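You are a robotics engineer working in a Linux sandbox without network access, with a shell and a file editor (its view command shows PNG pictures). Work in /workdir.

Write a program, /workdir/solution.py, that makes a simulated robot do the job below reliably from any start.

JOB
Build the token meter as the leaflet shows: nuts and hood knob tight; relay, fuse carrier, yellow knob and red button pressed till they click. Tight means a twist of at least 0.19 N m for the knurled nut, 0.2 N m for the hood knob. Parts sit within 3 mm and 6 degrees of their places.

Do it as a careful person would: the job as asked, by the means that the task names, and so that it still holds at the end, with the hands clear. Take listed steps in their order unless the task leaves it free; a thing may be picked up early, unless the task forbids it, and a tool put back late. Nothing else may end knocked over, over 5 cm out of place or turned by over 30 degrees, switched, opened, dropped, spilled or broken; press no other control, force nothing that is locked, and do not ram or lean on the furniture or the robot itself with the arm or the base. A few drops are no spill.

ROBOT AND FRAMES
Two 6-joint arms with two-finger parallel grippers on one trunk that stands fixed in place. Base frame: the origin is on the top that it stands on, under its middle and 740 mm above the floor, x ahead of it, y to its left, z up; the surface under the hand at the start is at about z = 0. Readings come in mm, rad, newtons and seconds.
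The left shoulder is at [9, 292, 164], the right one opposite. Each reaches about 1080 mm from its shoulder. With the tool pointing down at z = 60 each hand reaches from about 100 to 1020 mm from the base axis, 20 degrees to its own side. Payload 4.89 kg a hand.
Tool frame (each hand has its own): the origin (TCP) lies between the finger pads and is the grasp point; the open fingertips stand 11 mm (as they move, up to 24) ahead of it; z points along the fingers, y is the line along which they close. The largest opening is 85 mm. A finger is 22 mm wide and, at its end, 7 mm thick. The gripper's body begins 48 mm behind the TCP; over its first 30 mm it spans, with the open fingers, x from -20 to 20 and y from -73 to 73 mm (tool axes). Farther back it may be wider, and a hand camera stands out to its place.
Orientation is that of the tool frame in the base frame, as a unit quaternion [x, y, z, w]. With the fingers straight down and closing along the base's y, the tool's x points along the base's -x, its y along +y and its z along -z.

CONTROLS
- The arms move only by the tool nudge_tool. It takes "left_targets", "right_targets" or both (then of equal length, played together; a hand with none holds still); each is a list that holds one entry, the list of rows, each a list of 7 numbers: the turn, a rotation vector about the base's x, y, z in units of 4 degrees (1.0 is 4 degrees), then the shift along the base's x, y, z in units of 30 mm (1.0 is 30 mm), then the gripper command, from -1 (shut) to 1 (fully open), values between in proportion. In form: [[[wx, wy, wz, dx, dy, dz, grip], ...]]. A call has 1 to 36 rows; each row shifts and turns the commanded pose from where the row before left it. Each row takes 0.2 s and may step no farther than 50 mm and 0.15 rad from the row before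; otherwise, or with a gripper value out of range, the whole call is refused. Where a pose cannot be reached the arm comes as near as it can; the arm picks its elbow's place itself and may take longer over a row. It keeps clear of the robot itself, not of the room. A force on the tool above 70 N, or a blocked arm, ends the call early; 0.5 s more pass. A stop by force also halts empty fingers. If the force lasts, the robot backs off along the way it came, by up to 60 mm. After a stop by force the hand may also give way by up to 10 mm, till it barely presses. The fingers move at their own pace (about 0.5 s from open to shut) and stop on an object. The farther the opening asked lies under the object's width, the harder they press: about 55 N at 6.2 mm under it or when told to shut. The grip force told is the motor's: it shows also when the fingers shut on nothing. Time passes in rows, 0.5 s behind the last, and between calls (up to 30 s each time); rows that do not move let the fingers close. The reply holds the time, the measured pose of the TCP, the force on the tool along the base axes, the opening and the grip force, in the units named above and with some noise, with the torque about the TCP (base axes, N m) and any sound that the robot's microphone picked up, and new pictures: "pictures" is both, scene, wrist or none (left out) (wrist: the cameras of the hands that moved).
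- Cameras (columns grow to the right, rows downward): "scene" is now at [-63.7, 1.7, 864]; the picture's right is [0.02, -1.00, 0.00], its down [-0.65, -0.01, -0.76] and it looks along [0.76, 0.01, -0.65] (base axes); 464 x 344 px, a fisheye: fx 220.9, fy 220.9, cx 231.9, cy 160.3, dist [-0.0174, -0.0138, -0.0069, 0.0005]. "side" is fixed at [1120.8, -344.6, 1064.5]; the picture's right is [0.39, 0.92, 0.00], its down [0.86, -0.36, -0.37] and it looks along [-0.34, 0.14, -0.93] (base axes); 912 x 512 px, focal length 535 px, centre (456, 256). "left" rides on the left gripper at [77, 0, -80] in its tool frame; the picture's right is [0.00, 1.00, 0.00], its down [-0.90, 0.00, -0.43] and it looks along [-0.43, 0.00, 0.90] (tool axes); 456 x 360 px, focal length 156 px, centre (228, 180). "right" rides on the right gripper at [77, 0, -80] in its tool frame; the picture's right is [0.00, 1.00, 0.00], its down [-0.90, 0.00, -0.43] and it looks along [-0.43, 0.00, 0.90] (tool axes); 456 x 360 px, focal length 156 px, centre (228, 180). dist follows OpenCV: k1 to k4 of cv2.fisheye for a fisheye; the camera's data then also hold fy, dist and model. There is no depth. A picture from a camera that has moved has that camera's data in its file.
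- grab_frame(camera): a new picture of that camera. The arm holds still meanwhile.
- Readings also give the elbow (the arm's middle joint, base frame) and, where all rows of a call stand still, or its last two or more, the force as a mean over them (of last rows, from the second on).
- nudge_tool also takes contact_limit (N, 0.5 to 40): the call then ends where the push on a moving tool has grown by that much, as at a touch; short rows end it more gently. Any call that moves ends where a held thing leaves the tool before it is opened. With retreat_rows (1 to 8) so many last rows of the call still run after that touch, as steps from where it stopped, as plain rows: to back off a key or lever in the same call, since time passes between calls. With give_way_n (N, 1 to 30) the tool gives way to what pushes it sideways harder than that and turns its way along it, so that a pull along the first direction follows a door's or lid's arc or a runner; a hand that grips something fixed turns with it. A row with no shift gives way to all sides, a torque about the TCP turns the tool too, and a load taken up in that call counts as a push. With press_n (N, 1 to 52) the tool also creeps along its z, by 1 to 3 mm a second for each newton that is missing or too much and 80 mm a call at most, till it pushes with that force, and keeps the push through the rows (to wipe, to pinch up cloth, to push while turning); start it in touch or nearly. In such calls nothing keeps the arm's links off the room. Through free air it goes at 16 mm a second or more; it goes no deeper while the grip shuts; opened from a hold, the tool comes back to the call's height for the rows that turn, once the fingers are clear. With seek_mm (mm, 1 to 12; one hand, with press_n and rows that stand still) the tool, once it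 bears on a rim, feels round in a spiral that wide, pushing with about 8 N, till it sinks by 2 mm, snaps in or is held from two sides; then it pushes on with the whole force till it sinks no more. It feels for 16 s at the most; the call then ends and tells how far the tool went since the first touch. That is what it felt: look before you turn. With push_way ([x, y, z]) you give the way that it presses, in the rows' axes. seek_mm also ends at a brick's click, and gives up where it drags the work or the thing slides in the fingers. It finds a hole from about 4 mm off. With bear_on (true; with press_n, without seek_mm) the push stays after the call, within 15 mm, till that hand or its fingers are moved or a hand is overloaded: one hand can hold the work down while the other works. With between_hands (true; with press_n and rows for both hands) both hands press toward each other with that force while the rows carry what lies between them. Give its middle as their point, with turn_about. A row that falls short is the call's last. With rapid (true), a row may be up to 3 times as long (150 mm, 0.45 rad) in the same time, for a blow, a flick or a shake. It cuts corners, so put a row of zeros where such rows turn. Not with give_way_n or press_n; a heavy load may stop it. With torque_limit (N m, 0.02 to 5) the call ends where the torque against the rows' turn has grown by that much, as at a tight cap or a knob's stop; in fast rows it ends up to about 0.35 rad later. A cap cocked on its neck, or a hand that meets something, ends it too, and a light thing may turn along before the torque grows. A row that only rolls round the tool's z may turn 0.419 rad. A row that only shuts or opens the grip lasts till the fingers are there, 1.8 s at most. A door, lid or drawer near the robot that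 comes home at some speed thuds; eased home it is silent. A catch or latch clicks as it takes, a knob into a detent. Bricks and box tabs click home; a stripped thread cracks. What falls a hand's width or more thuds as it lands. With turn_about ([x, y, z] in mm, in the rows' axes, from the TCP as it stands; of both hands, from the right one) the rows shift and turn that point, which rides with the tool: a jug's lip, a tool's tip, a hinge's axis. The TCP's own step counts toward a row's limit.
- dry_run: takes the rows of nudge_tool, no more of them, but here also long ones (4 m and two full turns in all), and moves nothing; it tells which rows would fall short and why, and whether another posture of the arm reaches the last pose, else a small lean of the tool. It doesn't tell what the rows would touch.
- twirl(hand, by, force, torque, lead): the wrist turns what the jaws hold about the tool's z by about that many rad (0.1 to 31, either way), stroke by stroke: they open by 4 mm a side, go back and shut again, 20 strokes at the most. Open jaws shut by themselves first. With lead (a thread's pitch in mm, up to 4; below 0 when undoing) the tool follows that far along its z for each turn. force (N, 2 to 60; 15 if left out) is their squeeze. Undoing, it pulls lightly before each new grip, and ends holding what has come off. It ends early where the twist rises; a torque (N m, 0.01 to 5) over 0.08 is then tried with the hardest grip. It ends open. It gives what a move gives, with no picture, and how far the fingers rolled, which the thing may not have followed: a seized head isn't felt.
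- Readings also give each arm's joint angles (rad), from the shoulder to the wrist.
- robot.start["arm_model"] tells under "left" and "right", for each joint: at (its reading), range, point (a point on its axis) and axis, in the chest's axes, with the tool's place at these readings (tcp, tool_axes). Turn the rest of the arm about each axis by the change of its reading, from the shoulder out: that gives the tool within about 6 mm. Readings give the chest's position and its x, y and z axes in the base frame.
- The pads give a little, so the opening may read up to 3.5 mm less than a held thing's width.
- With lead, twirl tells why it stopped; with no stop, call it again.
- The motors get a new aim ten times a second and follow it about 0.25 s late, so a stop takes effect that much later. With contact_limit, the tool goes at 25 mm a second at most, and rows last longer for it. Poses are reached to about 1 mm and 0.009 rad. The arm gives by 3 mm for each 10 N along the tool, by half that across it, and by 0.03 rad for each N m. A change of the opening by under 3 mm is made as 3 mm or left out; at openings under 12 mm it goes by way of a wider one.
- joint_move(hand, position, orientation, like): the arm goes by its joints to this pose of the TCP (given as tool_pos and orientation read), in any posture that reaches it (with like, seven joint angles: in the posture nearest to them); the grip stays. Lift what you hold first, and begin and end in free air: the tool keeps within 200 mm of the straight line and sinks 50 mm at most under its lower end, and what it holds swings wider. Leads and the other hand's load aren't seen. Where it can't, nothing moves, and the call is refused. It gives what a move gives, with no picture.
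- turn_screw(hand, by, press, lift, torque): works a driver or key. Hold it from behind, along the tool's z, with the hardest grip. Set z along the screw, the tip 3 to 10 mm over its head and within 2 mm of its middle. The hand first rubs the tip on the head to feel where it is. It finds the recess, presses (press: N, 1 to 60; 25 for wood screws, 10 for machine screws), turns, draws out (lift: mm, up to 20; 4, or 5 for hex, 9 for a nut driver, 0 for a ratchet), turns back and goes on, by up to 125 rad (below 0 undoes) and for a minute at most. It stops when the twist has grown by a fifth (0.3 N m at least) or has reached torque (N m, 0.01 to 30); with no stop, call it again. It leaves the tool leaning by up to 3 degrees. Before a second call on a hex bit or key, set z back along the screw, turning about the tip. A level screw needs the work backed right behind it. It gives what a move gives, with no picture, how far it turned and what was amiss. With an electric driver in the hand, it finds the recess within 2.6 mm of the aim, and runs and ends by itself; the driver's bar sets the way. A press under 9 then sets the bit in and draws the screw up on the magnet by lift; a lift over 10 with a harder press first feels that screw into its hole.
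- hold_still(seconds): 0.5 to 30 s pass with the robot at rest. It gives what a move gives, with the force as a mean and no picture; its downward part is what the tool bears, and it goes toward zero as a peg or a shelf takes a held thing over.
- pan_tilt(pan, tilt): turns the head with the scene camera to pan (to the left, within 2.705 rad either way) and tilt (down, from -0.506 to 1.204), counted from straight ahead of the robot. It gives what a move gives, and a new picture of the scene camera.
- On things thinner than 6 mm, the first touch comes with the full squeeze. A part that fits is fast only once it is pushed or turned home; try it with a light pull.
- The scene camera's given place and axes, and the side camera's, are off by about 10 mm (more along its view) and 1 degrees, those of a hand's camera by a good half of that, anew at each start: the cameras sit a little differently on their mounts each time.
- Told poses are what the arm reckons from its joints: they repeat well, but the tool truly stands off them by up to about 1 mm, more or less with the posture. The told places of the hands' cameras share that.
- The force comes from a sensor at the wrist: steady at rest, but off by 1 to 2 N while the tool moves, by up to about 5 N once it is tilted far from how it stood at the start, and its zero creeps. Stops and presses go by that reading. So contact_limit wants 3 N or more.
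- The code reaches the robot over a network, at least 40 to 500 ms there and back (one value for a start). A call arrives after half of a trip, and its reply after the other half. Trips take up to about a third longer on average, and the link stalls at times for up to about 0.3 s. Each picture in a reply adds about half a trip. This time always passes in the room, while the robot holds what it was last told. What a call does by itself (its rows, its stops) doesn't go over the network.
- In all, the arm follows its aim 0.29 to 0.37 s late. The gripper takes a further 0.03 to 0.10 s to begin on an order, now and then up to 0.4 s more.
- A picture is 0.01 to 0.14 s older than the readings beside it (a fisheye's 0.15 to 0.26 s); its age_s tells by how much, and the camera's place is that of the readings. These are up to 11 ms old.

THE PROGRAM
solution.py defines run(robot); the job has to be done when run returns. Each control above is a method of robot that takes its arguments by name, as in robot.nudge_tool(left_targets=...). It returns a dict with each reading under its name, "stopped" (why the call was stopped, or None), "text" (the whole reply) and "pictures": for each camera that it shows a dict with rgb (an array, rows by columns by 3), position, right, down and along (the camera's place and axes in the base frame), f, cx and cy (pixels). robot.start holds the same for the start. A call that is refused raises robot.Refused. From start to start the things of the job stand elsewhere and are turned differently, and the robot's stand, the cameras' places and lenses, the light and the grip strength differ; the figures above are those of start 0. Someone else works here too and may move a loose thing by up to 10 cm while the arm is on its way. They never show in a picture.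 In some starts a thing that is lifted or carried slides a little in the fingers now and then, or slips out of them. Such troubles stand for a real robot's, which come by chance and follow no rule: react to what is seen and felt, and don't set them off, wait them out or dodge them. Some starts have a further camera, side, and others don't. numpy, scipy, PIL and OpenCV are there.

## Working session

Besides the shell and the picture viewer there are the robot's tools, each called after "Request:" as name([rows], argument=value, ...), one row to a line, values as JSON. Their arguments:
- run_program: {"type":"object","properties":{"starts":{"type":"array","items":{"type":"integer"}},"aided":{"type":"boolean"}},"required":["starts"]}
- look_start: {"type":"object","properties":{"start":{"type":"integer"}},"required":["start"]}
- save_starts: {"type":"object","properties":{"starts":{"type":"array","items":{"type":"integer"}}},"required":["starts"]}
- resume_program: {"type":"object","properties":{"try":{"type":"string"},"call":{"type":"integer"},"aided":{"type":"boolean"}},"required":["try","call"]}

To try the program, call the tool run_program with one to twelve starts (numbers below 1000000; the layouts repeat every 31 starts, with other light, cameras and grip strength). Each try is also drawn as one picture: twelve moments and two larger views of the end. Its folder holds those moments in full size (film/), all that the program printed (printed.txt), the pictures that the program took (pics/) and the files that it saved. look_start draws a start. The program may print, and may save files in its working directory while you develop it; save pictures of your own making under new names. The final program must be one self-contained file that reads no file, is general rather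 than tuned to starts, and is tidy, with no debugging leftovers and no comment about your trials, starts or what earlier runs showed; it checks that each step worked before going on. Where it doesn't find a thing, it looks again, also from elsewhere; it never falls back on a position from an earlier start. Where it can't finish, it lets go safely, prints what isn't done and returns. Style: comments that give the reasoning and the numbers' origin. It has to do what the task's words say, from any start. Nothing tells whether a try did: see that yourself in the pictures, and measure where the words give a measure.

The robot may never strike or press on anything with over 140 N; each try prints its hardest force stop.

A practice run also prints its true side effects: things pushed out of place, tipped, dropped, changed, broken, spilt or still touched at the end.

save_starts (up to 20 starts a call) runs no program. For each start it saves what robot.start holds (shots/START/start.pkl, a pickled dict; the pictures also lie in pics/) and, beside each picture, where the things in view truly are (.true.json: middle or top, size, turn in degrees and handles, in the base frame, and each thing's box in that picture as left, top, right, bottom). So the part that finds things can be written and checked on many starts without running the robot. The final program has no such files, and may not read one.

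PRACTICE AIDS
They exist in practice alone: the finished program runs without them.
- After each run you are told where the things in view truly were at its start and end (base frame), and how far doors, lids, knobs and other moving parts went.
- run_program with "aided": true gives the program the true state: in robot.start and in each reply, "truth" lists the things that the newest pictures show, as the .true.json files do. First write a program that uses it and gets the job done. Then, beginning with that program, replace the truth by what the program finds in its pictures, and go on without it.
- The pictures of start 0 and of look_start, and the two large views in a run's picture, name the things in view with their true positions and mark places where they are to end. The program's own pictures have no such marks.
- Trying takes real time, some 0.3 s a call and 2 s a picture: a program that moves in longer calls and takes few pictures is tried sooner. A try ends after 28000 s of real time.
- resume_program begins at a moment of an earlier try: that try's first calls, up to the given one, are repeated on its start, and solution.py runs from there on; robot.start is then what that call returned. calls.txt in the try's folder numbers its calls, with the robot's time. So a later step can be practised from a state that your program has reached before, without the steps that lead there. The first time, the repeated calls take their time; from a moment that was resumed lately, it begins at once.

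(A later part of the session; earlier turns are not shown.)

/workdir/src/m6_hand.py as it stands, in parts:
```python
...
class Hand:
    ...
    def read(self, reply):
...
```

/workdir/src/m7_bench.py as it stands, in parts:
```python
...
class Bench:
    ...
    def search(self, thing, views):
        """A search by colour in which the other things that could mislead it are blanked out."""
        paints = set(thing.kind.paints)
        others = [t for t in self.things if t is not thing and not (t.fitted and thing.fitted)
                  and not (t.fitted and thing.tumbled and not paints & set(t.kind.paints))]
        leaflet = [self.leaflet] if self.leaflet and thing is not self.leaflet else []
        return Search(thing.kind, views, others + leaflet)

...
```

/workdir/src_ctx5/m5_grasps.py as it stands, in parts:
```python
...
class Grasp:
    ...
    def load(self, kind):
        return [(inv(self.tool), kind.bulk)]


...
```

```bash
cd /workdir && cp -r src src_ctx6 && cat dev/hooks.py dev/lg.sh dev/sv.py dev/vw.py dev/lib.py dev/mkstate.py build.py; ls runs; ls runs/020_start106 | head -30
```

```text
# ---- DEV HOOKS
import pickle, time as _time, traceback, base64, zlib
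np.set_printoptions(precision=2, suppress=True, linewidth=200)
_LOG = []
CALLS = [0]
VIEWS = []
def note(*a):
    with open('log.txt', 'a') as f:
        print(f'[{CALLS[0]}]', *[round(float(x), 2) if isinstance(x, (float, np.floating)) else x for x in a], file=f)
def six(T): return np.r_[T[:3, 3], Rotation.from_matrix(T[:3, :3]).as_rotvec(degrees=True)]
def keep(tag, view, **more):
    ok, png = cv2.imencode('.png', view.rgb.astype(np.uint8))
    with open('views.pkl', 'ab') as f:
        pickle.dump(dict(tag=tag, call=CALLS[0], png=png, told=view.told, mount=view.hand.mount, tool=view.tool, gap=view.gap, side=view.hand.side, f=view.focal, **more), f)
class Spy:
    def __init__(self, robot): self._r = robot; self.start = robot.start; self.Refused = robot.Refused; self.truth = robot.start.get('truth')
    def __getattr__(self, name):
        fn = getattr(self._r, name)
        def call(**kw):
            r = fn(**kw); CALLS[0] += 1
            if r.get('truth'): self.truth = r['truth']
            side = kw.get('hand') or ('left' if 'left_targets' in kw else 'right')
            opts = {k: v for k, v in kw.items() if 'targets' not in k}
            rows = kw.get(side + '_targets')
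            with open('text.txt', 'a') as f: print(f'[{CALLS[0]}]', name, opts, r['text'], file=f)
            if side + '_tool_pos' in r:
                sounds = [l for l in r['text'].split('\n') if 'heard' in l or 'first touch' in l or 'rolled' in l]
                note('   ', name[:5], side[0], len(rows[0]) if rows else '', opts or '', 't', r['time_s'], r[side + '_tool_pos'], 'F', r[side + '_ft_force'], 'gap', r[side + '_finger_gap'], r[side + '_grip_force'], (r['stopped'] or '').split(': ',1)[-1].split(';')[0], sounds or '')
            return r
        return call
def dump(job):
    b=job.bench
    st=dict(k=len(STEPS)-len(job.to_do),calls=CALLS[0],things=[(t.kind.name,t.pose,t.fitted,t.tumbled) for t in b.things],leaflet=b.leaflet.pose,hands={s:(h.mount,h.aim,h.opening) for s,h in job.hands.items()})
    with open('state.pkl','ab') as f: pickle.dump(st,f)
KINDS_BY_NAME={k.name:k for k in [*(s.kind for s in STEPS),PLATE,LEAFLET]}
def restore(job):
    st=STATE; b=job.bench; b.things=[Thing(KINDS_BY_NAME[n],np.array(T),f,u) for n,T,f,u in st['things']]; b.plate=next(t for t in b.things if t.kind is PLATE); b.leaflet=Thing(LEAFLET,np.array(st['leaflet']))
    for s,(m,a,o) in st['hands'].items(): h=job.hands[s]; h.mount,h.opening,h.aim=np.array(m),o,np.array(a)
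    CALLS[0]=st['calls']; job.to_do=job.to_do[st['k']:]
#!/bin/bash
# lg.sh RUN from to [all]: compact log between two calls
awk -v a=$2 -v b=$3 '{n=substr($1,2,length($1)-2)+0; if ($1 ~ /^\[[0-9]+\]$/ && n>=a && n<=b) print}' /workdir/runs/$1/log.txt | if [ -z "$4" ]; then grep -v '^\[[0-9]*\]     '; else cat; fi | sed -E "s/nudge //; s/contact_limit/cl/; s/'pictures': 'wrist'/pic/; s/torque_limit/tl/; s/np.float64\(([^)]*)\)/\1/g; s/the force on the tool changed by as much as was asked/TOUCH/; s/ +/ /g" | cut -c1-170
from c1 import *
KN={k.name:k for k in [*KIND.values(),PLATE,LEAFLET]}
def views(run):
    out=[]; f=open(f'/workdir/runs/{run}/views.pkl','rb')
    while True:
        try: d=pickle.load(f)
        except EOFError: break
        v=View.__new__(View); v.rgb=cv2.imdecode(d['png'],1).astype(np.float32); v.focal=d['f']; v.centre=np.array([228.,180.]); v.told=d['told']
        v.hand=FH(d['side']); v.hand.mount=d['mount']; v.tool=d['tool']; v.gap=d['gap']; v.fingers=hand_shape(v.gap); v.d=d; out.append(v)
    return out
if __name__=='__main__':
    ims=[]
    for r in sys.argv[2:]:
      for v in views(r):
        if v.d['tag'] in sys.argv[1].split(','):
            im=overlay(v,KN[v.d['kind']].shape,v.d['pose'],[(v.tool,v.fingers)],300,14).copy()
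            cv2.putText(im,f"{v.d['call']} {v.d['tag']}",(2,12),0,.45,(255,255,0)); ims.append(im)
    sheet(ims,6)
# vw.py RUN:call[:tag][:x,y,z,size] ... crops round a point
from sv import *
ims=[]; cache={}
for a in sys.argv[1:]:
    p=a.split(':'); V=cache.setdefault(p[0],None) or views(p[0]); cache[p[0]]=V
    for v in [v for v in V if v.d['call']==int(p[1])][:int(p[3]) if len(p)>3 else 9]:
        if len(p)>2 and p[2]:
            x,y,z,r=map(float,p[2].split(',')); P=np.array([x,y,z]); uv=v.project(P); R=r*v.focal/np.linalg.norm(P-v.camera[:3,3])
            M=np.array([[150/R,0,150-150/R*(uv[0]-.5)],[0,150/R,150-150/R*(uv[1]-.5)]]); im=gam(cv2.warpAffine(v.rgb.astype(np.uint8),M,(300,300),flags=cv2.INTER_CUBIC),.7).copy()
        else: im=overlay(v,KN[v.d['kind']].shape,v.d['pose'],[(v.tool,v.fingers)],300,14).copy()
        cv2.putText(im,f"{p[0][-3:]} {v.d['call']} {v.d['tag']}",(2,12),0,.45,(255,255,0)); ims.append(im)
sheet(ims,5)
import glob,pickle,time,sys
sys.path.insert(0,'/workdir/dev')
for f in sorted(glob.glob('/workdir/src/m*.py')): exec(compile(open(f).read(),f,'exec'))
from truth import things
np.set_printoptions(precision=2,suppress=True,linewidth=170)
KIND={'cash cup':CUP,'fuse carrier':FUSE,'gauge rail':RAIL,'hood knob':HOOD_KNOB,'knurled nut':NUT,'meter hood':HOOD,'minutes knob':MINUTES_KNOB,'relay':RELAY,'return button':BUTTON,'round magnet':MAGNET,'timer board':BOARD,'token track':TRACK,'track cover':COVER,'transformer':TRANSFORMER}
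PL=pickle.load(open('/workdir/dev/plates.pkl','rb'))
def true_world(s):
    s%=31; out=[];leaf=None
    for t in things(s):
        x,y,z=t['centre']
        if 'leaflet' in t['name']: leaf=flat(x,y,t['yaw']-90); continue
        k=KIND[t['name']]; T=flat(x,y,t['yaw'])
        if t['tilt']: T=T@resting(k,turn('y',-90))
        out.append(Thing(k,T))
    plate=flat(785,min((-150,-200,-250),key=lambda y:abs(y-PL[s][1])),90)
    return out,plate,leaf
def six(T): return np.r_[T[:3,3],Rotation.from_matrix(T[:3,:3]).as_rotvec(degrees=True)]
VERBOSE=[False]
def note(*a):
    if VERBOSE[0]: print(*[round(float(x),2) if isinstance(x,(float,np.floating)) else x for x in a])
def keep(*a,**k): pass
def dump(*a): pass
import pickle,sys,numpy as np
f=open(f'/workdir/runs/{sys.argv[1]}/state.pkl','rb')
def plain(x):
    if isinstance(x,np.ndarray): return x.tolist()
    if isinstance(x,np.generic): return x.item()
    if isinstance(x,dict): return {k:plain(v) for k,v in x.items()}
    if isinstance(x,(list,tuple)): return [plain(v) for v in x]
    return x
while True:
    st=pickle.load(f)
    if st['k']==int(sys.argv[2]): break
open('/workdir/dev/state.py','w').write('STATE='+repr(plain(st))+'\n'); print('call',st['calls'])
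import glob,sys,re
mode=sys.argv[1]
src=''.join(open(f).read() for f in sorted(glob.glob('/workdir/src/m*.py')))
if mode=='final':
    src=''.join(l for l in src.splitlines(True) if not l.rstrip().endswith('#D'))
else:
    src+=open('/workdir/dev/hooks.py').read()
    for f in sys.argv[2:]: src+='\n'+open('/workdir/dev/'+f).read()
compile(src,'solution.py','exec')
open('/workdir/solution.py','w').write(src)
print(len(src.splitlines()),'lines')
002_start1
004_start0
005_start0
006_start0
007_start0
008_start0
009_start0
009_start11
009_start16
009_start23
010_start0
010_start5
011_start0
011_start1
011_start10
011_start11
011_start2
011_start3
011_start4
011_start5
011_start6
011_start7
011_start8
011_start9
012_start0
012_start3
013_start3
014_start3
015_start3
016_start0
016_start1
016_start10
016_start11
016_start12
016_start2
016_start4
016_start5
016_start6
016_start7
016_start8
016_start9
017_start0
017_start2
018_start0
018_start1
018_start10
018_start5
018_start8
019_start100
019_start101
019_start102
020_start103
020_start104
020_start105
020_start106
020_start107
020_start108
calls.txt
film
film.png
log.txt
pics
printed.txt
solution.py
state.pkl
text.txt
views.pkl
```

```bash
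cd /workdir && for s in 103 104 105 106 107 108; do echo == $s; cat runs/020_start$s/printed.txt | head -30; done; grep -n "STEP" runs/020_start106/log.txt
```

```text
== 103
relay: the relay does not click
fuse carrier: the fuse carrier does not click
fuse carrier: something lies where the fuse carrier was to be set down
token track: the token track has slid in the fingers
knurled nut: the part slipped out of the left hand
knurled nut: no hand can bring the knurled nut to its place
knurled nut: no hand can bring the knurled nut to its place
knurled nut: no hand can bring the knurled nut to its place
knurled nut: no hand can bring the knurled nut to its place
knurled nut: no hand can bring the knurled nut to its place
knurled nut: no hand can bring the knurled nut to its place
knurled nut: no hand can bring the knurled nut to its place
Stopped: the knurled nut could not be fitted. Not fitted: knurled nut, knurled nut, cash cup, hood, hood knob, red button, yellow knob
== 104
relay: the part slipped out of the right hand
relay: the part slipped out of the right hand
fuse carrier: the part slipped out of the right hand
fuse carrier: the fuse carrier does not click
hood: the right hand has no free way to [625. 175. 103.]
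hood: the back plate is not to be found
hood: the back plate is not to be found
hood: the back plate is not to be found
hood: the back plate is not to be found
hood: the back plate is not to be found
hood: the back plate is not to be found
hood: the back plate is not to be found
Stopped: the hood could not be fitted. Not fitted: hood, hood knob, red button, yellow knob
== 105
transformer: the part slipped out of the right hand
cash cup: the cash cup has slid in the fingers
The token meter is built.
== 106
timer board: the part slipped out of the right hand
timer board: the timer board was not found
timer board: the timer board was not found
relay: the relay does not click
fuse carrier: the fuse carrier does not click
cash cup: something lies where the cash cup was to be set down
The token meter is built.
== 107
relay: the relay does not click
The token meter is built.
== 108
fuse carrier: the fuse carrier does not click
gauge rail: the part slipped out of the right hand
gauge rail: the gauge rail does not go into its seat
gauge rail: the gauge rail does not go into its seat
gauge rail: the gauge rail does not go into its seat
gauge rail: the part slipped out of the right hand
gauge rail: the gauge rail was not found
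gauge rail: the gauge rail was not found
gauge rail: the gauge rail was not found
gauge rail: the gauge rail was not found
gauge rail: the gauge rail was not found
gauge rail: the gauge rail was not found
gauge rail: the gauge rail was not found
Stopped: the gauge rail could not be fitted. Not fitted: gauge rail, track cover, knurled nut, knurled nut, cash cup, hood, hood knob, red button, yellow knob
65:[27] STEP 0 transformer
105:[53] STEP 1 timer board
235:[131] STEP 2 relay
367:[224] STEP 3 fuse carrier
522:[336] STEP 4 token track
566:[365] STEP 5 magnet
610:[389] STEP 6 gauge rail
656:[420] STEP 7 track cover
719:[464] STEP 8 knurled nut
850:[552] STEP 9 knurled nut
978:[637] STEP 10 cash cup
1081:[708] STEP 11 hood
1160:[763] STEP 12 hood knob
1280:[842] STEP 13 red button
1393:[930] STEP 14 yellow knob
```

```bash
cd /workdir && dev/lg.sh 020_start106 637 708 all
```

```text
[637] r 8 {pic} t 2044.9 [736.4, 10.7, 116.5] F [0.0, -0.7, -0.1] gap 85.3 0.0 
[637] part knurled nut [-1.05 0.43 0. ] 0.55
[637] STEP 10 cash cup
[638] r 21 {pic} t 2050.1 [837.4, -334.4, 178.9] F [-0.1, -0.3, -0.3] gap 85.3 0.1 
[638] recognise cash cup 1.13 [-0.63 0.17 -0.01 0. -0. -0.17]
[638] find cash cup [1.18, 1.18, 1.18, 0.0] [ 791.85 -334.18 -0. -0. 0. -2.32]
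[638] plan cash cup right 0 44 True [ 792.22 -334.18 0. -0. -0. -2.29] [824.42 -87.63 8.03 0. -0.01 89.72]
[639] r 5 {pic} t 2052.7 [856.6, -336.0, 86.0] F [-0.1, -0.6, 0.4] gap 85.3 0.2 
[639] close [-0.38 -0.69 0.1 -0. -0. -0.11] 0.54
[640] r 9 {pic} t 2055.5 [790.9, -334.8, 75.9] F [-0.1, -0.7, 0.2] gap 74.3 0.0 
[640] above [-0.06 -0.13 -0.07 -0. -0. 0.06] 0.46
[641] r 1 t 2056.7 [790.9, -334.8, 75.9] F [0.2, -0.6, 0.1] gap 54.5 0.0 
[642] r 1 t 2057.8 [791.5, -334.6, 76.8] F [-0.1, -0.5, 0.2] gap 54.5 0.1 
[643] r 20 {'cl': 5} t 2062.7 [791.7, -334.8, 37.0] F [-0.1, -0.7, 0.2] gap 54.5 0.0 
[644] r 2 {pic} t 2064.2 [791.7, -334.8, 37.1] F [0.0, -0.6, 0.8] gap 44.0 48.6 
[645] r 8 {'cl': 8} t 2066.7 [791.6, -334.8, 77.0] F [0.0, -0.4, -0.6] gap 44.0 48.9 
[646] r 27 {pic} t 2073.1 [823.5, -86.5, 60.5] F [0.0, -0.4, -0.6] gap 44.0 48.8 
[646] slide 96.27 [ 6 4 5 6 10 59 21 31 14 28 26 13 2 3 5 3 5 2 3 3 2 1 2 2 1]
[646] putting back the cash cup has slid in the fingers
[647] r 9 {'cl': 8} t 2075.9 [824.0, -86.5, 100.4] F [0.0, -0.6, -0.8] gap 44.0 48.4 
[648] r 26 t 2082.0 [791.4, -333.5, 49.8] F [0.1, -0.5, -0.4] gap 44.0 48.1 
[649] r 11 {'cl': 4} t 2083.7 [791.9, -333.5, 46.7] F [0.0, -0.5, 0.6] gap 44.0 48.9 TOUCH 
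[649] set down 9.6
[650] r 3 t 2085.1 [791.6, -333.5, 76.5] F [0.1, -0.5, -0.9] gap 44.0 49.0 
[650] TROUBLE something lies where the cash cup was to be set down
[651] r 29 {'cl': 4} t 2089.6 [792.0, -333.5, 46.8] F [0.0, -0.3, 0.9] gap 44.0 49.4 TOUCH 
[652] r 2 t 2091.0 [791.9, -333.5, 46.8] F [-0.2, -0.4, 0.1] gap 51.7 0.1 
[653] r 10 t 2093.9 [791.5, -333.5, 95.0] F [-0.1, -0.5, -0.7] gap 51.7 0.1 
[654] r 10 {'cl': 15} t 2096.8 [791.6, -333.4, 144.3] F [0.0, -0.8, -0.7] gap 51.7 0.0 
[655] r 8 {pic} t 2099.3 [826.9, -147.8, 179.2] F [0.0, -0.8, -0.2] gap 85.3 0.1 
[656] r 17 {pic} t 2103.7 [782.3, -135.6, 119.4] F [0.5, -0.3, 0.2] gap 85.3 0.1 
[657] r 32 {pic} t 2111.1 [782.6, -159.6, 119.5] F [0.1, 0.0, 0.0] gap 85.3 0.0 
[658] r 36 t 2119.3 [742.9, -127.7, 137.2] F [0.0, -0.6, -0.5] gap 85.3 0.0 
[659] r 6 {pic} t 2121.4 [738.1, -123.7, 139.4] F [0.1, -0.7, -0.2] gap 85.3 0.1 
[659] meter [-0.2 -0.34 0.27 0.06] 0.65
[659] meter [-0.02 -0.02 0.1 0.01 0.11 -0.36 0.01 -0.02 0.34 0.01] 0.65
[660] r 27 {pic} t 2128.6 [835.6, -334.1, 179.5] F [0.0, 0.2, -0.1] gap 85.3 0.0 
[661] r 17 {pic} t 2133.0 [790.6, -321.6, 119.5] F [0.2, -0.4, 0.3] gap 85.3 0.0 
[662] r 32 {pic} t 2140.4 [791.3, -345.9, 119.1] F [0.0, -0.3, -0.4] gap 85.3 0.0 
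[662] find cash cup [1.49, 1.49, 1.43, 1.43] [ 791.24 -353.82 20.84 2.27 126.28 127.9 ]
[662] recover cash cup 1.49 [ 791.35 -333.54 -0.91 1.23 0.09 88.79] [0. 1. 0.]
[662] plan cash cup right 0 80.0 False [ 791.24 -353.82 20.84 2.27 126.28 127.9 ] [ 830. -322.68 22. 87.75 -23.51 -23.51]
[663] r 36 {pic} t 2154.7 [793.5, -270.7, 90.7] F [-0.1, -0.4, 0.1] gap 85.3 0.1 
[663] close [-3.45 1.16 0.71 0.72 -0.05 -0.85] 0.7
[664] r 9 {pic} t 2157.5 [794.5, -334.5, 80.6] F [0.1, -0.5, 0.3] gap 85.3 0.0 
[664] above [ 3.2 -0.05 -0.06 0. 0.28 -0. ] 0.35
[665] r 1 t 2158.7 [791.8, -334.8, 80.8] F [0.4, -0.4, -0.3] gap 85.3 0.0 
[666] r 1 t 2159.8 [791.5, -332.7, 80.5] F [0.0, -0.6, -0.1] gap 85.3 0.1 
[667] r 1 t 2160.9 [791.5, -333.8, 80.6] F [0.0, -0.4, -0.3] gap 85.3 0.1 
[668] r 1 t 2161.9 [792.6, -332.5, 80.4] F [-0.1, -0.6, -0.1] gap 85.3 0.1 
[669] r 20 {'cl': 5} t 2166.8 [792.2, -332.4, 40.8] F [-0.1, -0.3, 0.1] gap 85.3 0.0 
[670] r 2 {pic} t 2168.3 [792.2, -332.4, 41.2] F [0.2, -0.7, 1.0] gap 79.9 48.8 
[671] r 8 {'cl': 8} t 2170.9 [792.2, -333.1, 80.6] F [0.4, -0.6, -1.2] gap 79.9 48.6 
[672] r 36 t 2179.0 [820.6, -343.2, 56.2] F [-0.1, -0.2, -0.4] gap 79.9 48.3 
[673] r 1 t 2180.0 [820.6, -343.2, 56.3] F [-0.2, -0.1, -0.2] gap 79.9 48.6 
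[674] r 12 {'cl': 4} t 2182.9 [820.9, -343.3, 41.8] F [0.0, -0.4, 0.5] gap 79.9 48.7 TOUCH 
[674] set down 0.47
[675] r 2 t 2184.3 [820.8, -343.3, 41.7] F [-0.1, -0.4, -0.1] gap 85.3 0.1 
[676] r 11 t 2187.4 [820.2, -343.2, 94.4] F [-0.3, -0.4, -0.6] gap 85.3 0.1 
[677] r 23 {pic} t 2192.9 [866.4, -343.7, 178.3] F [-0.2, -0.3, -0.7] gap 85.3 0.0 
[677] recognise cash cup 1.49 [ 2.66 0.01 0.87 0. 0.67 -0. ]
[677] plan cash cup right 45 80.0 False [ 831.87 -324.76 22.01 87.85 -22.99 -22.99] [ 910. -310. 0. 0. 0. 90.]
[678] r 30 {pic} t 2200.6 [787.2, -409.7, 31.7] F [1.0, 0.5, 0.5] gap 85.3 0.0 
[678] close [-1.1 -0.07 2.73 -0. -0.25 0. ] 0.32
[679] r 11 {pic} t 2203.8 [816.0, -355.8, 64.7] F [1.4, 0.9, 0.5] gap 85.3 0.0 
[679] above [ 1.31 -0.07 -1.4 0. -1.9 -0. ] 0.34
[680] r 1 t 2205.0 [816.7, -354.6, 64.8] F [1.6, 0.5, 0.3] gap 85.3 0.1 
[681] r 1 t 2206.1 [817.2, -350.8, 65.6] F [1.2, 0.2, 0.6] gap 85.3 0.0 
[682] r 1 t 2207.2 [816.2, -351.3, 66.8] F [0.9, 0.6, 0.0] gap 85.3 0.1 
[683] r 1 t 2208.3 [816.1, -350.0, 66.6] F [0.9, 0.4, 0.0] gap 85.3 0.0 
[684] r 20 {'cl': 5} t 2213.1 [816.5, -349.8, 26.6] F [1.3, 0.5, 0.2] gap 85.3 0.0 
[685] r 2 {pic} t 2214.6 [816.9, -350.0, 27.4] F [0.9, 0.5, 3.1] gap 80.8 49.2 
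[686] r 9 {'cl': 8} t 2217.4 [816.5, -350.1, 66.3] F [1.2, 0.4, -0.6] gap 79.9 48.9 
[687] r 29 t 2224.1 [904.2, -314.9, 39.8] F [-0.2, -0.9, 1.7] gap 79.9 48.8 
[688] r 10 {'cl': 4} t 2226.6 [904.4, -314.9, 28.5] F [0.4, -0.6, 3.1] gap 79.9 48.8 TOUCH 
[688] set down 0.51
[689] r 2 t 2228.1 [904.4, -314.9, 28.5] F [0.0, -0.9, 2.2] gap 85.3 0.0 
[690] r 14 t 2231.7 [904.3, -314.9, 95.8] F [-0.1, -0.8, 1.5] gap 85.3 0.0 
[691] r 8 {pic} t 2234.2 [919.7, -315.0, 195.0] F [0.0, -0.5, -0.3] gap 85.3 0.0 
[691] recognise cash cup 1.01 [-4.56 -3.4 -0. 0. -0. 0.63]
[691] find cash cup [1.67, 1.67, 1.67, 0.0] [ 922.06 -314.43 -0.01 -0. -0. 89.83]
[691] plan cash cup right 0 44 True [ 922.06 -314.43 -0.01 -0. -0. 89.83] [824.13 -87.38 8.01 0. -0.01 90.32]
[692] r 23 {pic} t 2240.5 [921.6, -254.0, 88.1] F [0.2, -0.2, -0.1] gap 85.3 0.1 
[692] close [-0.03 1.05 -0.02 0. -0. 0.65] 0.42
[693] r 9 {pic} t 2243.3 [920.2, -319.3, 78.0] F [0.1, -0.3, 0.1] gap 74.3 0.1 
[693] above [ 0.14 0.24 0.05 0. -0. -0.28] 0.39
[694] r 1 t 2245.2 [920.2, -319.4, 78.1] F [0.0, -0.1, 0.0] gap 54.5 0.0 
[695] r 1 t 2246.3 [920.8, -315.0, 77.1] F [0.4, -0.6, 0.0] gap 54.5 0.2 
[696] r 1 t 2247.3 [920.8, -314.1, 77.1] F [0.5, -0.8, 0.1] gap 54.5 0.0 
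[697] r 21 {'cl': 5} t 2252.4 [920.6, -314.1, 37.6] F [0.3, -0.3, -0.2] gap 54.5 0.1 
[698] r 2 {pic} t 2255.0 [920.6, -314.6, 37.8] F [0.3, -0.6, -0.1] gap 39.6 47.4 
[699] r 9 {'cl': 8} t 2257.8 [920.7, -314.6, 77.2] F [0.2, -0.1, -0.9] gap 39.6 48.4 
[700] r 19 {pic} t 2262.4 [823.8, -92.3, 63.4] F [0.1, -0.3, -0.6] gap 39.6 47.1 
[700] slide 78.51 [ 1 1 1 2 1 1 3 2 3 16 5 17 55 10 4 10 3 16 3 2 1 0 0 0 0]
[700] meter [-0.16 -0.06 0.39 -0.67] 0.47
[701] r 2 t 2263.9 [823.9, -92.0, 54.0] F [-0.2, -0.4, -0.7] gap 39.6 47.2 
[702] r 1 t 2265.0 [823.5, -88.5, 53.1] F [0.0, -0.8, -0.4] gap 39.6 47.9 
[703] r 1 t 2266.1 [823.4, -88.3, 52.9] F [0.1, -0.8, -0.7] gap 39.6 47.1 
[704] r 1 t 2267.2 [824.1, -87.2, 53.7] F [0.0, -0.6, -0.7] gap 39.6 47.6 
[705] r 7 {'cl': 5} t 2269.4 [824.5, -87.2, 45.9] F [1.0, -0.7, 0.3] gap 39.6 47.3 TOUCH 
[705] lowered 0 [0.73 0.4 0.78]
[706] r 2 t 2270.9 [823.3, -87.3, 45.6] F [0.2, -0.5, -0.1] gap 47.2 0.1 
[707] r 10 t 2273.8 [824.0, -87.2, 94.9] F [0.0, -0.6, -0.7] gap 47.2 0.1 
[708] r 8 {pic} t 2276.2 [822.2, -27.4, 94.0] F [0.6, -0.2, 0.1] gap 85.3 0.1 
[708] part cash cup [-0. 1.17 0.47] 0.48
[708] STEP 11 hood
```

```bash
cd /workdir/dev && export OMP_NUM_THREADS=1 OPENBLAS_NUM_THREADS=1 && python3 vw.py 020_start106:644 020_start106:646 020_start106:660 020_start106:677 020_start106:678 020_start106:692 020_start106:693 020_start106:698 020_start106:700 020_start106:708 && cat c1.py | head -50
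```

```text
from lib import *
from crops import sheet,gam
class FH:
    def __init__(s,side): s.side=side; s.mount=np.eye(4)
def mkview(h,d):
    h.reply={'pictures':{h.side:d}}; h.tool=d['tool']; h.gap=d['gap']; return View(h)
def load(s):
    L=pickle.load(open(f'/workdir/runs/011_start{s}/log.pkl','rb')); H={k:FH(k) for k in SIDES}
    return H,{k:mkview(H[d['side']],d) for k,d in L.items()}
def six(T): return np.r_[T[:3,3],Rotation.from_matrix(T[:3,:3]).as_rotvec(degrees=True)]
def overlay(view,shape,T,screens=(),size=450,pad=10,g=0.7):
    P,uv,n=view.edge_points(shape,T,screens)
    if len(uv)==0: return np.zeros((size,size,3),np.uint8)
    off,st=edge_offsets(view.rgb,uv,n,1.5)
    lo=np.maximum(uv.min(0)-pad,0).astype(int);hi=np.minimum(uv.max(0)+pad,(456,360)).astype(int); s=size/max(hi-lo)
    im=gam(cv2.resize(view.rgb[lo[1]:hi[1],lo[0]:hi[0]].astype(np.uint8),None,fx=s,fy=s,interpolation=cv2.INTER_CUBIC),g).copy()
    for p,o,g in zip(uv,off,st):
        q=((p-lo)*s*16-8).astype(int)
        cv2.circle(im,tuple(q.tolist()),14,(255,0,255) if g<.25 else (0,255,0) if abs(o)<0.6 else (255,0,0),-1,cv2.LINE_AA,4)
    return im[:size,:size]
if __name__=='__main__':
  for s in range(12):
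    H,V=load(s); h=H['right']; W,plate,leaf=true_world(s)
    def seen(view,x,T): c=view.camera; return c@inv(nudged(c,x))@T
    fv=[V['startright'],V['leaf']]
    t0=time.time()
    # coarse
    best=[]
    for c in itertools.product((-6,0,6),(-6,0,6),(-12,0,12)):
        h.mount=shift(*c)
        x,q=align(lambda x:[(v,pad_edges(v.gap),seen(v,x,v.tool),()) for v in fv],[8,8,12,.1,.1,.1],(6,4,2))
        best.append((q,nudged(h.mount,x)))
    best.sort(key=lambda b:-b[0]); h.mount=best[0][1]
    x,q=align(lambda x:[(v,pad_edges(v.gap),seen(v,x,v.tool),()) for v in fv],[8,8,12,.6,.6,.6],(2,1.5,1.5)); h.mount=nudged(h.mount,x)
    print(s,'fing',six(h.mount),round(q,2),sum(b[0]>best[0][0]-.03 for b in best),round(time.time()-t0,1))
    pv=[V[f'P{k}'] for k in range(7)]
    # plate pose
    best=[]
    for dx,dy in itertools.product((-6,0,6),(-6,0,6)):
        p=shift(dx,dy)@plate
        x,q=align(lambda x:[(v,PLATE.shape,p@flat(*x),[(v.tool,v.fingers)]) for v in pv[:1]],[8,8,3],(6,4,2)); best.append((q,p@flat(*x)))
    plate=max(best,key=lambda b:b[0])[1]
    x,q=align(lambda x:[(v,PLATE.shape,seen(v,x[:6],plate@flat(*x[6:9])),[(v.tool,v.fingers)]) for v in pv],[8,8,12,.6,.6,.6,5,5,2],(4,3,2,1.5,1.5)); h.mount=nudged(h.mount,x[:6]); plate=plate@flat(*x[6:9])
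    print(s,'plat',six(h.mount),round(q,2),six(plate),round(time.time()-t0,1))
    print('   per view',*[align(lambda x:[(v,PLATE.shape,plate@flat(*x),[(v.tool,v.fingers)])],[2,2,1,2],(1.5,1.5))[0] for v in pv])
```

View /workdir/pics/m.png

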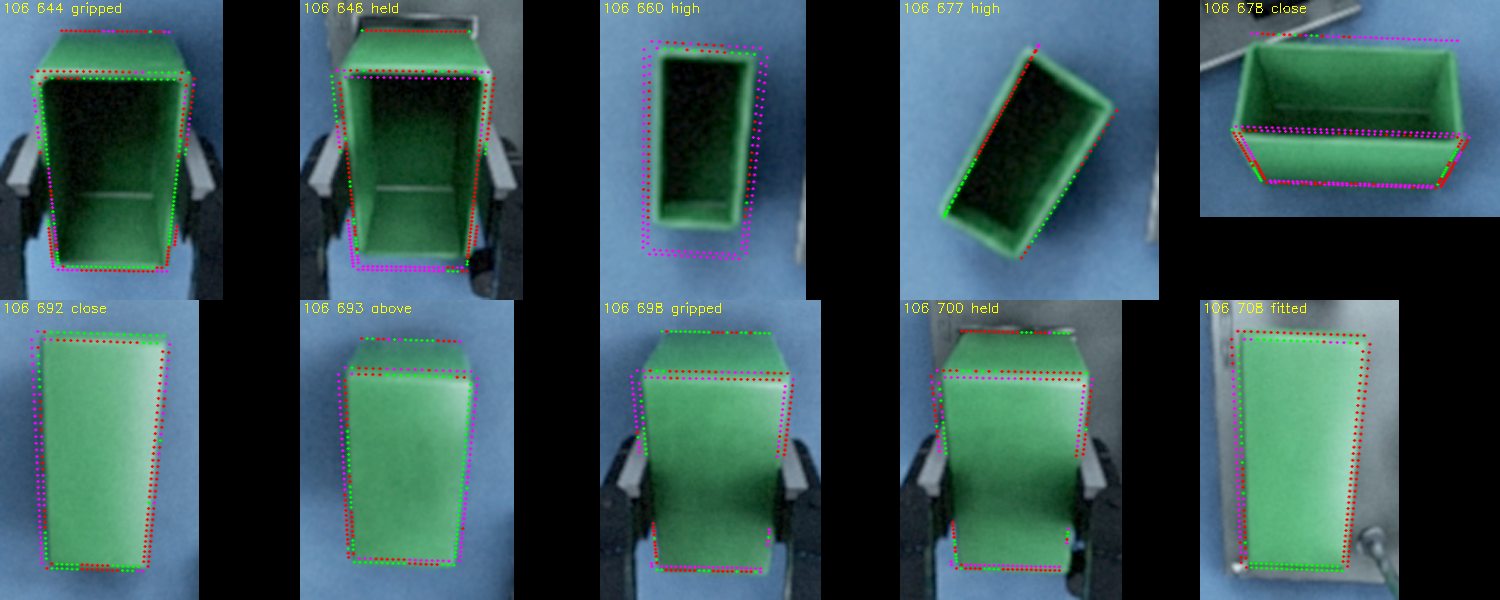

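```bash
cd /workdir && grep -n "STEP" runs/020_start108/log.txt | tail -2; a=$(grep "STEP 6" runs/020_start108/log.txt | sed 's/\].*//; s/\[//'); dev/lg.sh 020_start108 $a 2000 | grep -v lowered | head -90; dev/lg.sh 020_start108 $a 2000 | grep lowered | head -30
```

```text
361:[244] STEP 5 magnet
472:[332] STEP 6 gauge rail
[332] part magnet [-1.04 0.51 -0. ] 0.59
[332] STEP 6 gauge rail
[333] recognise gauge rail 1.44 [-1.18 -1.66 0.1 -0. 0. 0.96]
[333] plan gauge rail right 0 12 True [ 844.57 -323.23 -0. -0. -0. 151.4 ] [ 759.2 -103.4 20.06 0.01 0. 90.02]
[334] close [-0.71 -0.13 -0.01 -0. -0. -0.29] 0.65
[335] above [ 0.64 0.1 -0.01 -0. 0. -0.55] 0.71
[342] resync (5.096787667068847, 0.3599261863841386)
[342] TROUBLE the part slipped out of the right hand
[348] meter [ 0.07 -0.16 -0.07 -0.13] 0.78
[348] meter [-0.15 -0.25 -0.13 -0.08 0.03 0.11 -0. -0.02 -0.1 0.01] 0.78
[351] find gauge rail [1.98, 1.97, 1.95, 1.94] [ 838.48 -332.8 12.23 60.55 167.52 5. ]
[351] recover gauge rail 1.98 [ 839.02 -332.34 1.25 -2.34 -4.18 140.2 ] [0. 0. 1.]
[352] recognise gauge rail 1.33 [-0.19 -1.61 -1.36 3.63 -0.63 1.04]
[352] plan gauge rail right 0 12 True [ 840.26 -331.17 -0. -0. -0. 141.3 ] [ 759.52 -103.26 20.01 0.01 0. 89.86]
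[353] close [ 0.79 0.71 -0. 0. -0. -0.39] 0.57
[354] above [-0.03 -0.07 -0. -0. -0. -0.34] 0.52
[360] slide 21.52 [ 1 1 6 8 4 9 2 3 1 2 5 2 19 8 0 1 0 1 0 8 7 6 1 1 0]
[360] meter [-0.06 0.15 -0.01 0.25] 0.78
[360] part token track [-0.06 -0.01 -0.04] 0.9
[490] putting back the gauge rail does not go into its seat
[493] set down 0.5
[495] TROUBLE the gauge rail does not go into its seat
[501] meter [ 0.05 -0.15 0.02 -0. ] 0.77
[501] meter [-0.09 -0.03 -0.01 0.01 0.07 -0.19 -0. -0.02 0.19 0.01] 0.78
[502] recognise gauge rail 1.3 [ 0.04 0.8 0.01 -0.03 -0.25 0.11]
[502] plan gauge rail right 0 12 True [ 838.51 -332.06 -0. -0. -0. 140.7 ] [ 759.39 -103.42 20.01 0.01 0. 90.02]
[503] close [-0.43 2.28 -0.01 0. -0. 0.26] 0.53
[504] above [ 0.01 -0.08 -0.01 -0. -0. -0.36] 0.51
[512] slide 21.84 [ 2 4 1 4 8 1 5 3 1 4 4 2 9 11 0 4 5 2 1 7 5 8 2 3 2]
[512] meter [-0.12 0.12 -0.27 0.08] 0.78
[512] part token track [ 0.12 -0.02 0.52] 0.8
[651] putting back the gauge rail does not go into its seat
[654] set down -0.1
[656] TROUBLE the gauge rail does not go into its seat
[662] meter [ 0.02 -0.11 0.27 -0.16] 0.78
[662] meter [ 0. -0.16 -0.21 -0.05 0.02 -0.06 -0.01 -0.02 0.05 -0. ] 0.77
[663] recognise gauge rail 1.33 [-0.91 1.55 0.01 -0.55 0.17 0.73]
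[663] plan gauge rail right 0 12 True [ 837.33 -335.59 -0. -0. -0. 141.22] [ 759.43 -103.32 20. 0.01 0. 90.59]
[664] close [ 0.19 2.04 -0.01 0. 0. 0.4 ] 0.48
[665] above [-0.16 0.04 0.02 -0. -0. -1.24] 0.52
[672] slide 21.82 [ 1 4 6 3 6 3 1 5 1 3 2 1 11 10 0 2 5 3 3 3 7 8 2 3 3]
[672] meter [ 0.69 -0.29 0.13 -0.24] 0.74
[672] part token track [-0.53 -0.33 -0.59] 0.82
[814] putting back the gauge rail does not go into its seat
[817] set down -0.2
[819] TROUBLE the gauge rail does not go into its seat
[825] meter [-0.7 0.18 -0.14 0.08] 0.77
[825] meter [ 0.22 0.02 0.17 -0.02 -0.16 0.24 0.07 0.01 -0.26 0. ] 0.78
[826] recognise gauge rail 1.3 [ 0.07 3.7 -0. 0.15 -0.07 1.03]
[826] plan gauge rail right 0 12 False [ 833.78 -339.76 -0. -0. -0. 141.41] [ 670. -190. 0. 0. 0. 90.]
[827] close [ 0.31 0.86 -0.01 -0. -0. -1.76] 0.6
[828] above [ 0.03 -0.01 0.02 -0. -0. -0.78] 0.62
[836] set down -0.3
[839] recognise gauge rail 1.43 [-4.41 2.82 -0. -0. -0. 2.02]
[839] plan gauge rail right 0 12 True [ 667.18 -194.41 -0. -0. -0. 92.02] [ 760.02 -103.79 20.01 0.01 0. 89.73]
[840] close [ 0.42 -0.06 -0.01 0. -0. -4.79] 0.58
[841] above [-0.49 -0.09 -0.02 -0. -0. 0. ] 0.64
[848] resync (17.497381862267105, 0.15867805803773108)
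[848] TROUBLE the part slipped out of the right hand
[854] meter [-0.01 0.12 0.03 0.06] 0.76
[854] meter [-0.53 0.2 0.16 0.09 0.3 -0.54 0.01 -0.07 0.58 -0. ] 0.78
[857] find gauge rail [1.04, 0.95, 0.94, 0.94] [ 829.35 -241.08 39.2 176.09 0.28 -8.37]
[857] recover gauge rail 1.04 [ 828.3 -241.79 28.27 -3.71 5.44 0.18] [0. 0. 1.]
[860] find gauge rail [1.42, 1.41, 1.38, 1.38] [ 746.01 -101.27 19.58 -1.42 -2.04 71.3 ]
[860] recover gauge rail 1.42 [ 746.01 -101.27 19.58 -1.42 -2.04 71.3 ] [0. 0. 1.]
[863] find gauge rail [1.16, 1.14, 1.14, 0.95] [ 828.41 -245.81 27.89 6.7 -0.92 12.89]
[863] recover gauge rail 1.16 [ 828.41 -245.81 27.89 6.7 -0.92 12.89] [0. 0. 1.]
[863] TROUBLE the gauge rail was not found
[869] meter [-0.04 -0.16 -0.01 -0.14] 0.78
[869] meter [ 0.15 0.18 -0.11 0.02 -0.12 0.26 -0.01 0.03 -0.27 -0. ] 0.79
[872] find gauge rail [1.45, 1.44, 1.44, 1.43] [ 746.78 -101.02 19.9 -3.19 -2.48 70.47]
[872] recover gauge rail 1.45 [ 746.78 -101.02 19.9 -3.19 -2.48 70.47] [0. 0. 1.]
[875] find gauge rail [1.11, 0.96, 0.95, 0.94] [ 827.13 -245.71 38.78 -175.87 -21.09 -1.62]
[875] recover gauge rail 1.11 [ 827.27 -245.14 27.8 2.87 -1.05 13.68] [0. 0. 1.]
[878] find gauge rail [1.48, 1.47, 1.4, 1.4] [ 746.52 -101.02 19.81 -1.79 -1.29 71.46]
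[878] recover gauge rail 1.48 [ 746.52 -101.02 19.81 -1.79 -1.29 71.46] [0. 0. 1.]
[878] TROUBLE the gauge rail was not found
[884] meter [0.14 0.06 0.01 0.01] 0.77
[884] meter [ 0.2 -0.23 0.01 -0.03 -0.05 0.11 -0.06 -0.01 -0.13 0. ] 0.78
[887] find gauge rail [0.96, 0.94, 0.88, 0.87] [ 827.87 -239.32 31.47 -3.76 -101.79 131.76]
[887] recover gauge rail 0.96 [ 825.96 -245.95 27.16 -17.97 -5.51 -100.67] [ 0. -1. 0.]
[890] find gauge rail [1.47, 1.47, 1.42, 1.41] [ 746.9 -100.41 19.21 -2.43 -2.07 70.75]
[890] recover gauge rail 1.47 [ 746.9 -100.41 19.21 -2.43 -2.07 70.75] [0. 0. 1.]
[893] find gauge rail [1.21, 1.17, 1.16, 1.1] [ 826.1 -242.55 29.78 -2.12 -3.6 7.64]
[893] recover gauge rail 1.21 [ 826.1 -242.55 29.78 -2.12 -3.6 7.64] [0. 0. 1.]
[893] TROUBLE the gauge rail was not found
[899] meter [-0.16 0.12 -0.02 -0.09] 0.78
[899] meter [-0.16 -0.04 -0.17 -0.03 0.05 -0.14 0.01 -0.01 0.15 0. ] 0.78
[902] find gauge rail [1.42, 1.42, 1.38, 1.37] [ 746.7 -101.03 19.69 -3.05 -1.64 71.4 ]
[902] recover gauge rail 1.42 [ 746.7 -101.03 19.69 -3.05 -1.64 71.4 ] [0. 0. 1.]
[363] lowered 0 [ 0.11 -0.04 7.94]
[368] lowered 1 [-1.09 0.86 7.94]
[374] lowered 2 [-0.19 -0.94 8.04]
[379] lowered 3 [-0.39 1.46 8.14]
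[384] lowered 4 [1.41 0.46 7.94]
[390] lowered 5 [ 0.81 -0.64 7.84]
[394] lowered 6 [-1.19 -0.44 7.94]
[398] lowered 7 [0.71 1.96 7.94]
[402] lowered 8 [ 0.11 -1.74 8.14]
[407] lowered 9 [-1.09 -1.44 7.84]
[411] lowered 10 [ 2.21 -0.54 8.04]
[415] lowered 11 [-2.49 0.26 7.84]
[420] lowered 12 [-0.09 1.06 7.84]
[426] lowered 13 [ 1.41 -1.24 7.74]
[432] lowered 14 [1.91 0.46 7.84]
[436] lowered 15 [-2.59 -0.94 8.04]
[442] lowered 16 [-1.29 1.86 7.74]
[446] lowered 17 [-0.99 0.06 7.84]
[452] lowered 18 [0.11 2.86 7.74]
[458] lowered 19 [1.21 1.96 7.94]
[464] lowered 20 [-0.29 -2.44 7.74]
[469] lowered 21 [-2.19 1.86 7.54]
[474] lowered 22 [ 1.71 -2.54 7.74]
[479] lowered 23 [1.01 1.36 7.74]
[483] lowered 24 [2.01 1.56 7.84]
[489] lowered 25 [-1.69 -1.34 7.94]
[515] lowered 0 [ 0.03 -0.39 7.69]
[521] lowered 1 [-0.67 1.21 7.79]
[527] lowered 2 [1.33 0.51 7.79]
[531] lowered 3 [-0.87 -0.29 7.99]
```

```bash
cd /workdir/dev && export OMP_NUM_THREADS=1 OPENBLAS_NUM_THREADS=1 && python3 vw.py 020_start108:334 020_start108:335 020_start108:353 020_start108:354 020_start108:360 020_start108:855:747,-100,22,40 020_start108:857:747,-100,22,40 020_start108:858:747,-100,22,40 020_start108:860:747,-100,22,40 020_start108:855:828,-243,30,50 020_start108:857:828,-243,30,50
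```

```text
(no output)
```

View /workdir/pics/m.png

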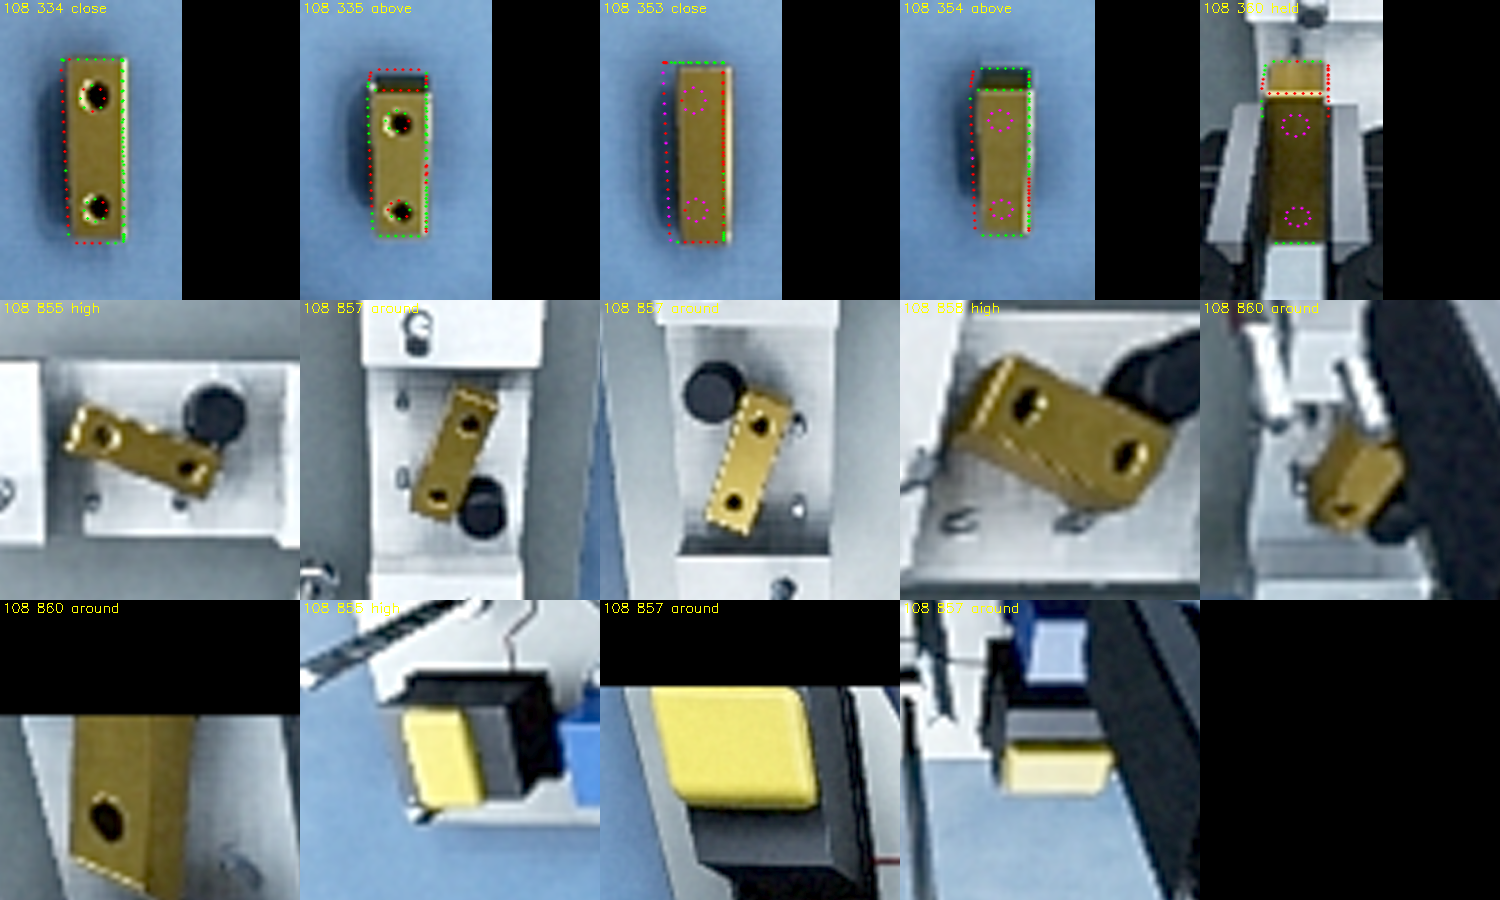

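```bash
cd /workdir && cat > dev/slips.py <<'E'
import glob,re,sys
for r in sorted(glob.glob('/workdir/runs/0*_start*')):
    if int(r.split('/')[-1][:3])<int(sys.argv[1]): continue
    try: L=open(r+'/log.txt').read().split('\n')
    except: continue
    grips=0; last=None; held=False; step=''
    for l in L:
        if 'STEP' in l: step=l.split(None,3)[-1]
        m=re.search(r't ([\d.]+) (\[.*?\]) F .* gap ([\d.]+) ([\d.]+)',l)
        if not m: continue
        t,p,g,f=float(m[1]),m[2],float(m[3]),float(m[4])
        if 'left the tool' in l: print(r[-12:],step,'after',round(t-last[0],1),'from',last[1],'at',p,l.split(']')[0], re.findall(r'heard.*',l))
        if f>15 and not held and 'pictures' in l: grips+=1; last=(t,p)
        held=f>15
    print('  ',r[-12:],'grips',grips)
E
python3 dev/slips.py 16; grep -h "left the tool" runs/020_start103/text.txt | head -3
```

```text
stopped in row 8 (left hand): the held thing left the tool; the commanded pose is now the measured oneTraceback (most recent call last):
  File "/workdir/dev/slips.py", line 12, in <module>
    if 'left the tool' in l: print(r[-12:],step,'after',round(t-last[0],1),'from',last[1],'at',p,l.split(']')[0], re.findall(r'heard.*',l))
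                                                                ~~~~^^^
TypeError: 'NoneType' object is not subscriptable
```

```bash
cd /workdir && cat dev/truth.py; python3 - <<'E'
import json,glob
f=sorted(glob.glob('/workdir/shots/0/pics/*side.true.json'))[0]
d=json.load(open(f)); print(type(d)); 
for t in (d if isinstance(d,list) else d.get('things',d)): print(t)
E
```

```text
import json,glob
def things(s):
    T={}
    for f in sorted(glob.glob(f'/workdir/shots/{s}/pics/*.true.json')):
        for t in json.load(open(f))['things']: T[(t['name'],tuple(t['centre']))]=t
    return list(T.values())
<class 'dict'>
{'name': 'timer board', 'centre': [723.0, -383.0, 13.0], 'size': [80.0, 44.0, 26.0], 'yaw': 101.0, 'tilt': 0, 'foot_top_z': [0.0, 26.0], 'box': [338, 269, 381, 305]}
{'name': 'transformer', 'centre': [847.0, -331.0, 16.0], 'size': [36.0, 30.0, 32.0], 'yaw': 103.0, 'tilt': 0, 'foot_top_z': [0.0, 32.0], 'box': [391, 317, 415, 342]}
{'name': 'token track', 'centre': [899.0, -547.0, 12.0], 'size': [100.0, 42.0, 24.0], 'yaw': 51.0, 'tilt': 0, 'foot_top_z': [0.0, 24.0], 'box': [277, 377, 337, 415]}
{'name': 'gauge rail', 'centre': [930.0, -172.0, 6.0], 'size': [36.0, 12.0, 11.0], 'yaw': -4.0, 'tilt': 0, 'foot_top_z': [0.0, 11.0], 'box': [487, 329, 499, 348]}
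{'name': 'round magnet', 'centre': [943.0, -371.0, 9.0], 'size': [14.0, 14.0, 18.0], 'yaw': 0.0, 'tilt': 0, 'foot_top_z': [0.0, 18.0], 'box': [398, 379, 406, 387]}
{'name': 'track cover', 'centre': [970.0, -89.0, 9.0], 'size': [100.0, 42.0, 18.0], 'yaw': 89.0, 'tilt': 0, 'foot_top_z': [0.0, 18.0], 'box': [511, 323, 565, 360]}
{'name': 'cash cup', 'centre': [717.0, -526.0, 20.0], 'size': [80.0, 44.0, 40.0], 'yaw': -177.0, 'tilt': 0, 'foot_top_z': [0.0, 40.0], 'box': [271, 283, 309, 330]}
{'name': 'meter hood', 'centre': [830.0, 85.0, 41.0], 'size': [244.0, 154.0, 81.0], 'yaw': -3.0, 'tilt': 0, 'foot_top_z': [0.0, 81.0], 'box': [528, 180, 651, 315]}
{'name': 'relay', 'centre': [913.0, -449.0, 10.0], 'size': [20.0, 26.0, 32.0], 'yaw': -85.0, 'tilt': 90, 'foot_top_z': [0.0, 20.0], 'box': [348, 373, 369, 394]}
{'name': 'fuse carrier', 'centre': [831.0, -405.0, 6.0], 'size': [12.0, 24.0, 30.0], 'yaw': -115.0, 'tilt': 90, 'foot_top_z': [0.0, 12.0], 'box': [358, 330, 375, 344]}
{'name': 'knurled nut', 'centre': [665.0, -10.0, 8.0], 'size': [25.0, 25.0, 15.0], 'yaw': -143.0, 'tilt': 0, 'foot_top_z': [0.0, 15.0], 'box': [505, 196, 517, 207]}
{'name': 'knurled nut', 'centre': [632.0, -134.0, 8.0], 'size': [25.0, 25.0, 15.0], 'yaw': 57.0, 'tilt': 0, 'foot_top_z': [0.0, 15.0], 'box': [448, 202, 459, 214]}
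{'name': 'hood knob', 'centre': [828.0, 209.0, 9.0], 'size': [27.0, 27.0, 18.0], 'yaw': 165.0, 'tilt': 0, 'foot_top_z': [0.0, 18.0], 'box': [626, 222, 641, 237]}
{'name': 'minutes knob', 'centre': [601.0, -546.0, 9.0], 'size': [25.0, 25.0, 18.0], 'yaw': 175.0, 'tilt': 0, 'foot_top_z': [0.0, 18.0], 'box': [260, 255, 274, 269]}
{'name': 'return button', 'centre': [742.0, 229.0, 9.0], 'size': [18.0, 18.0, 18.0], 'yaw': -81.0, 'tilt': 0, 'foot_top_z': [0.0, 18.0], 'box': [618, 189, 628, 199]}
{'name': 'meter leaflet', 'centre': [486.0, -231.0, 133.0], 'size': [420.0, 193.0, 265.0], 'yaw': 86.0, 'tilt': 0, 'foot_top_z': [0.0, 265.0], 'box': [266, 46, 491, 234]}
```

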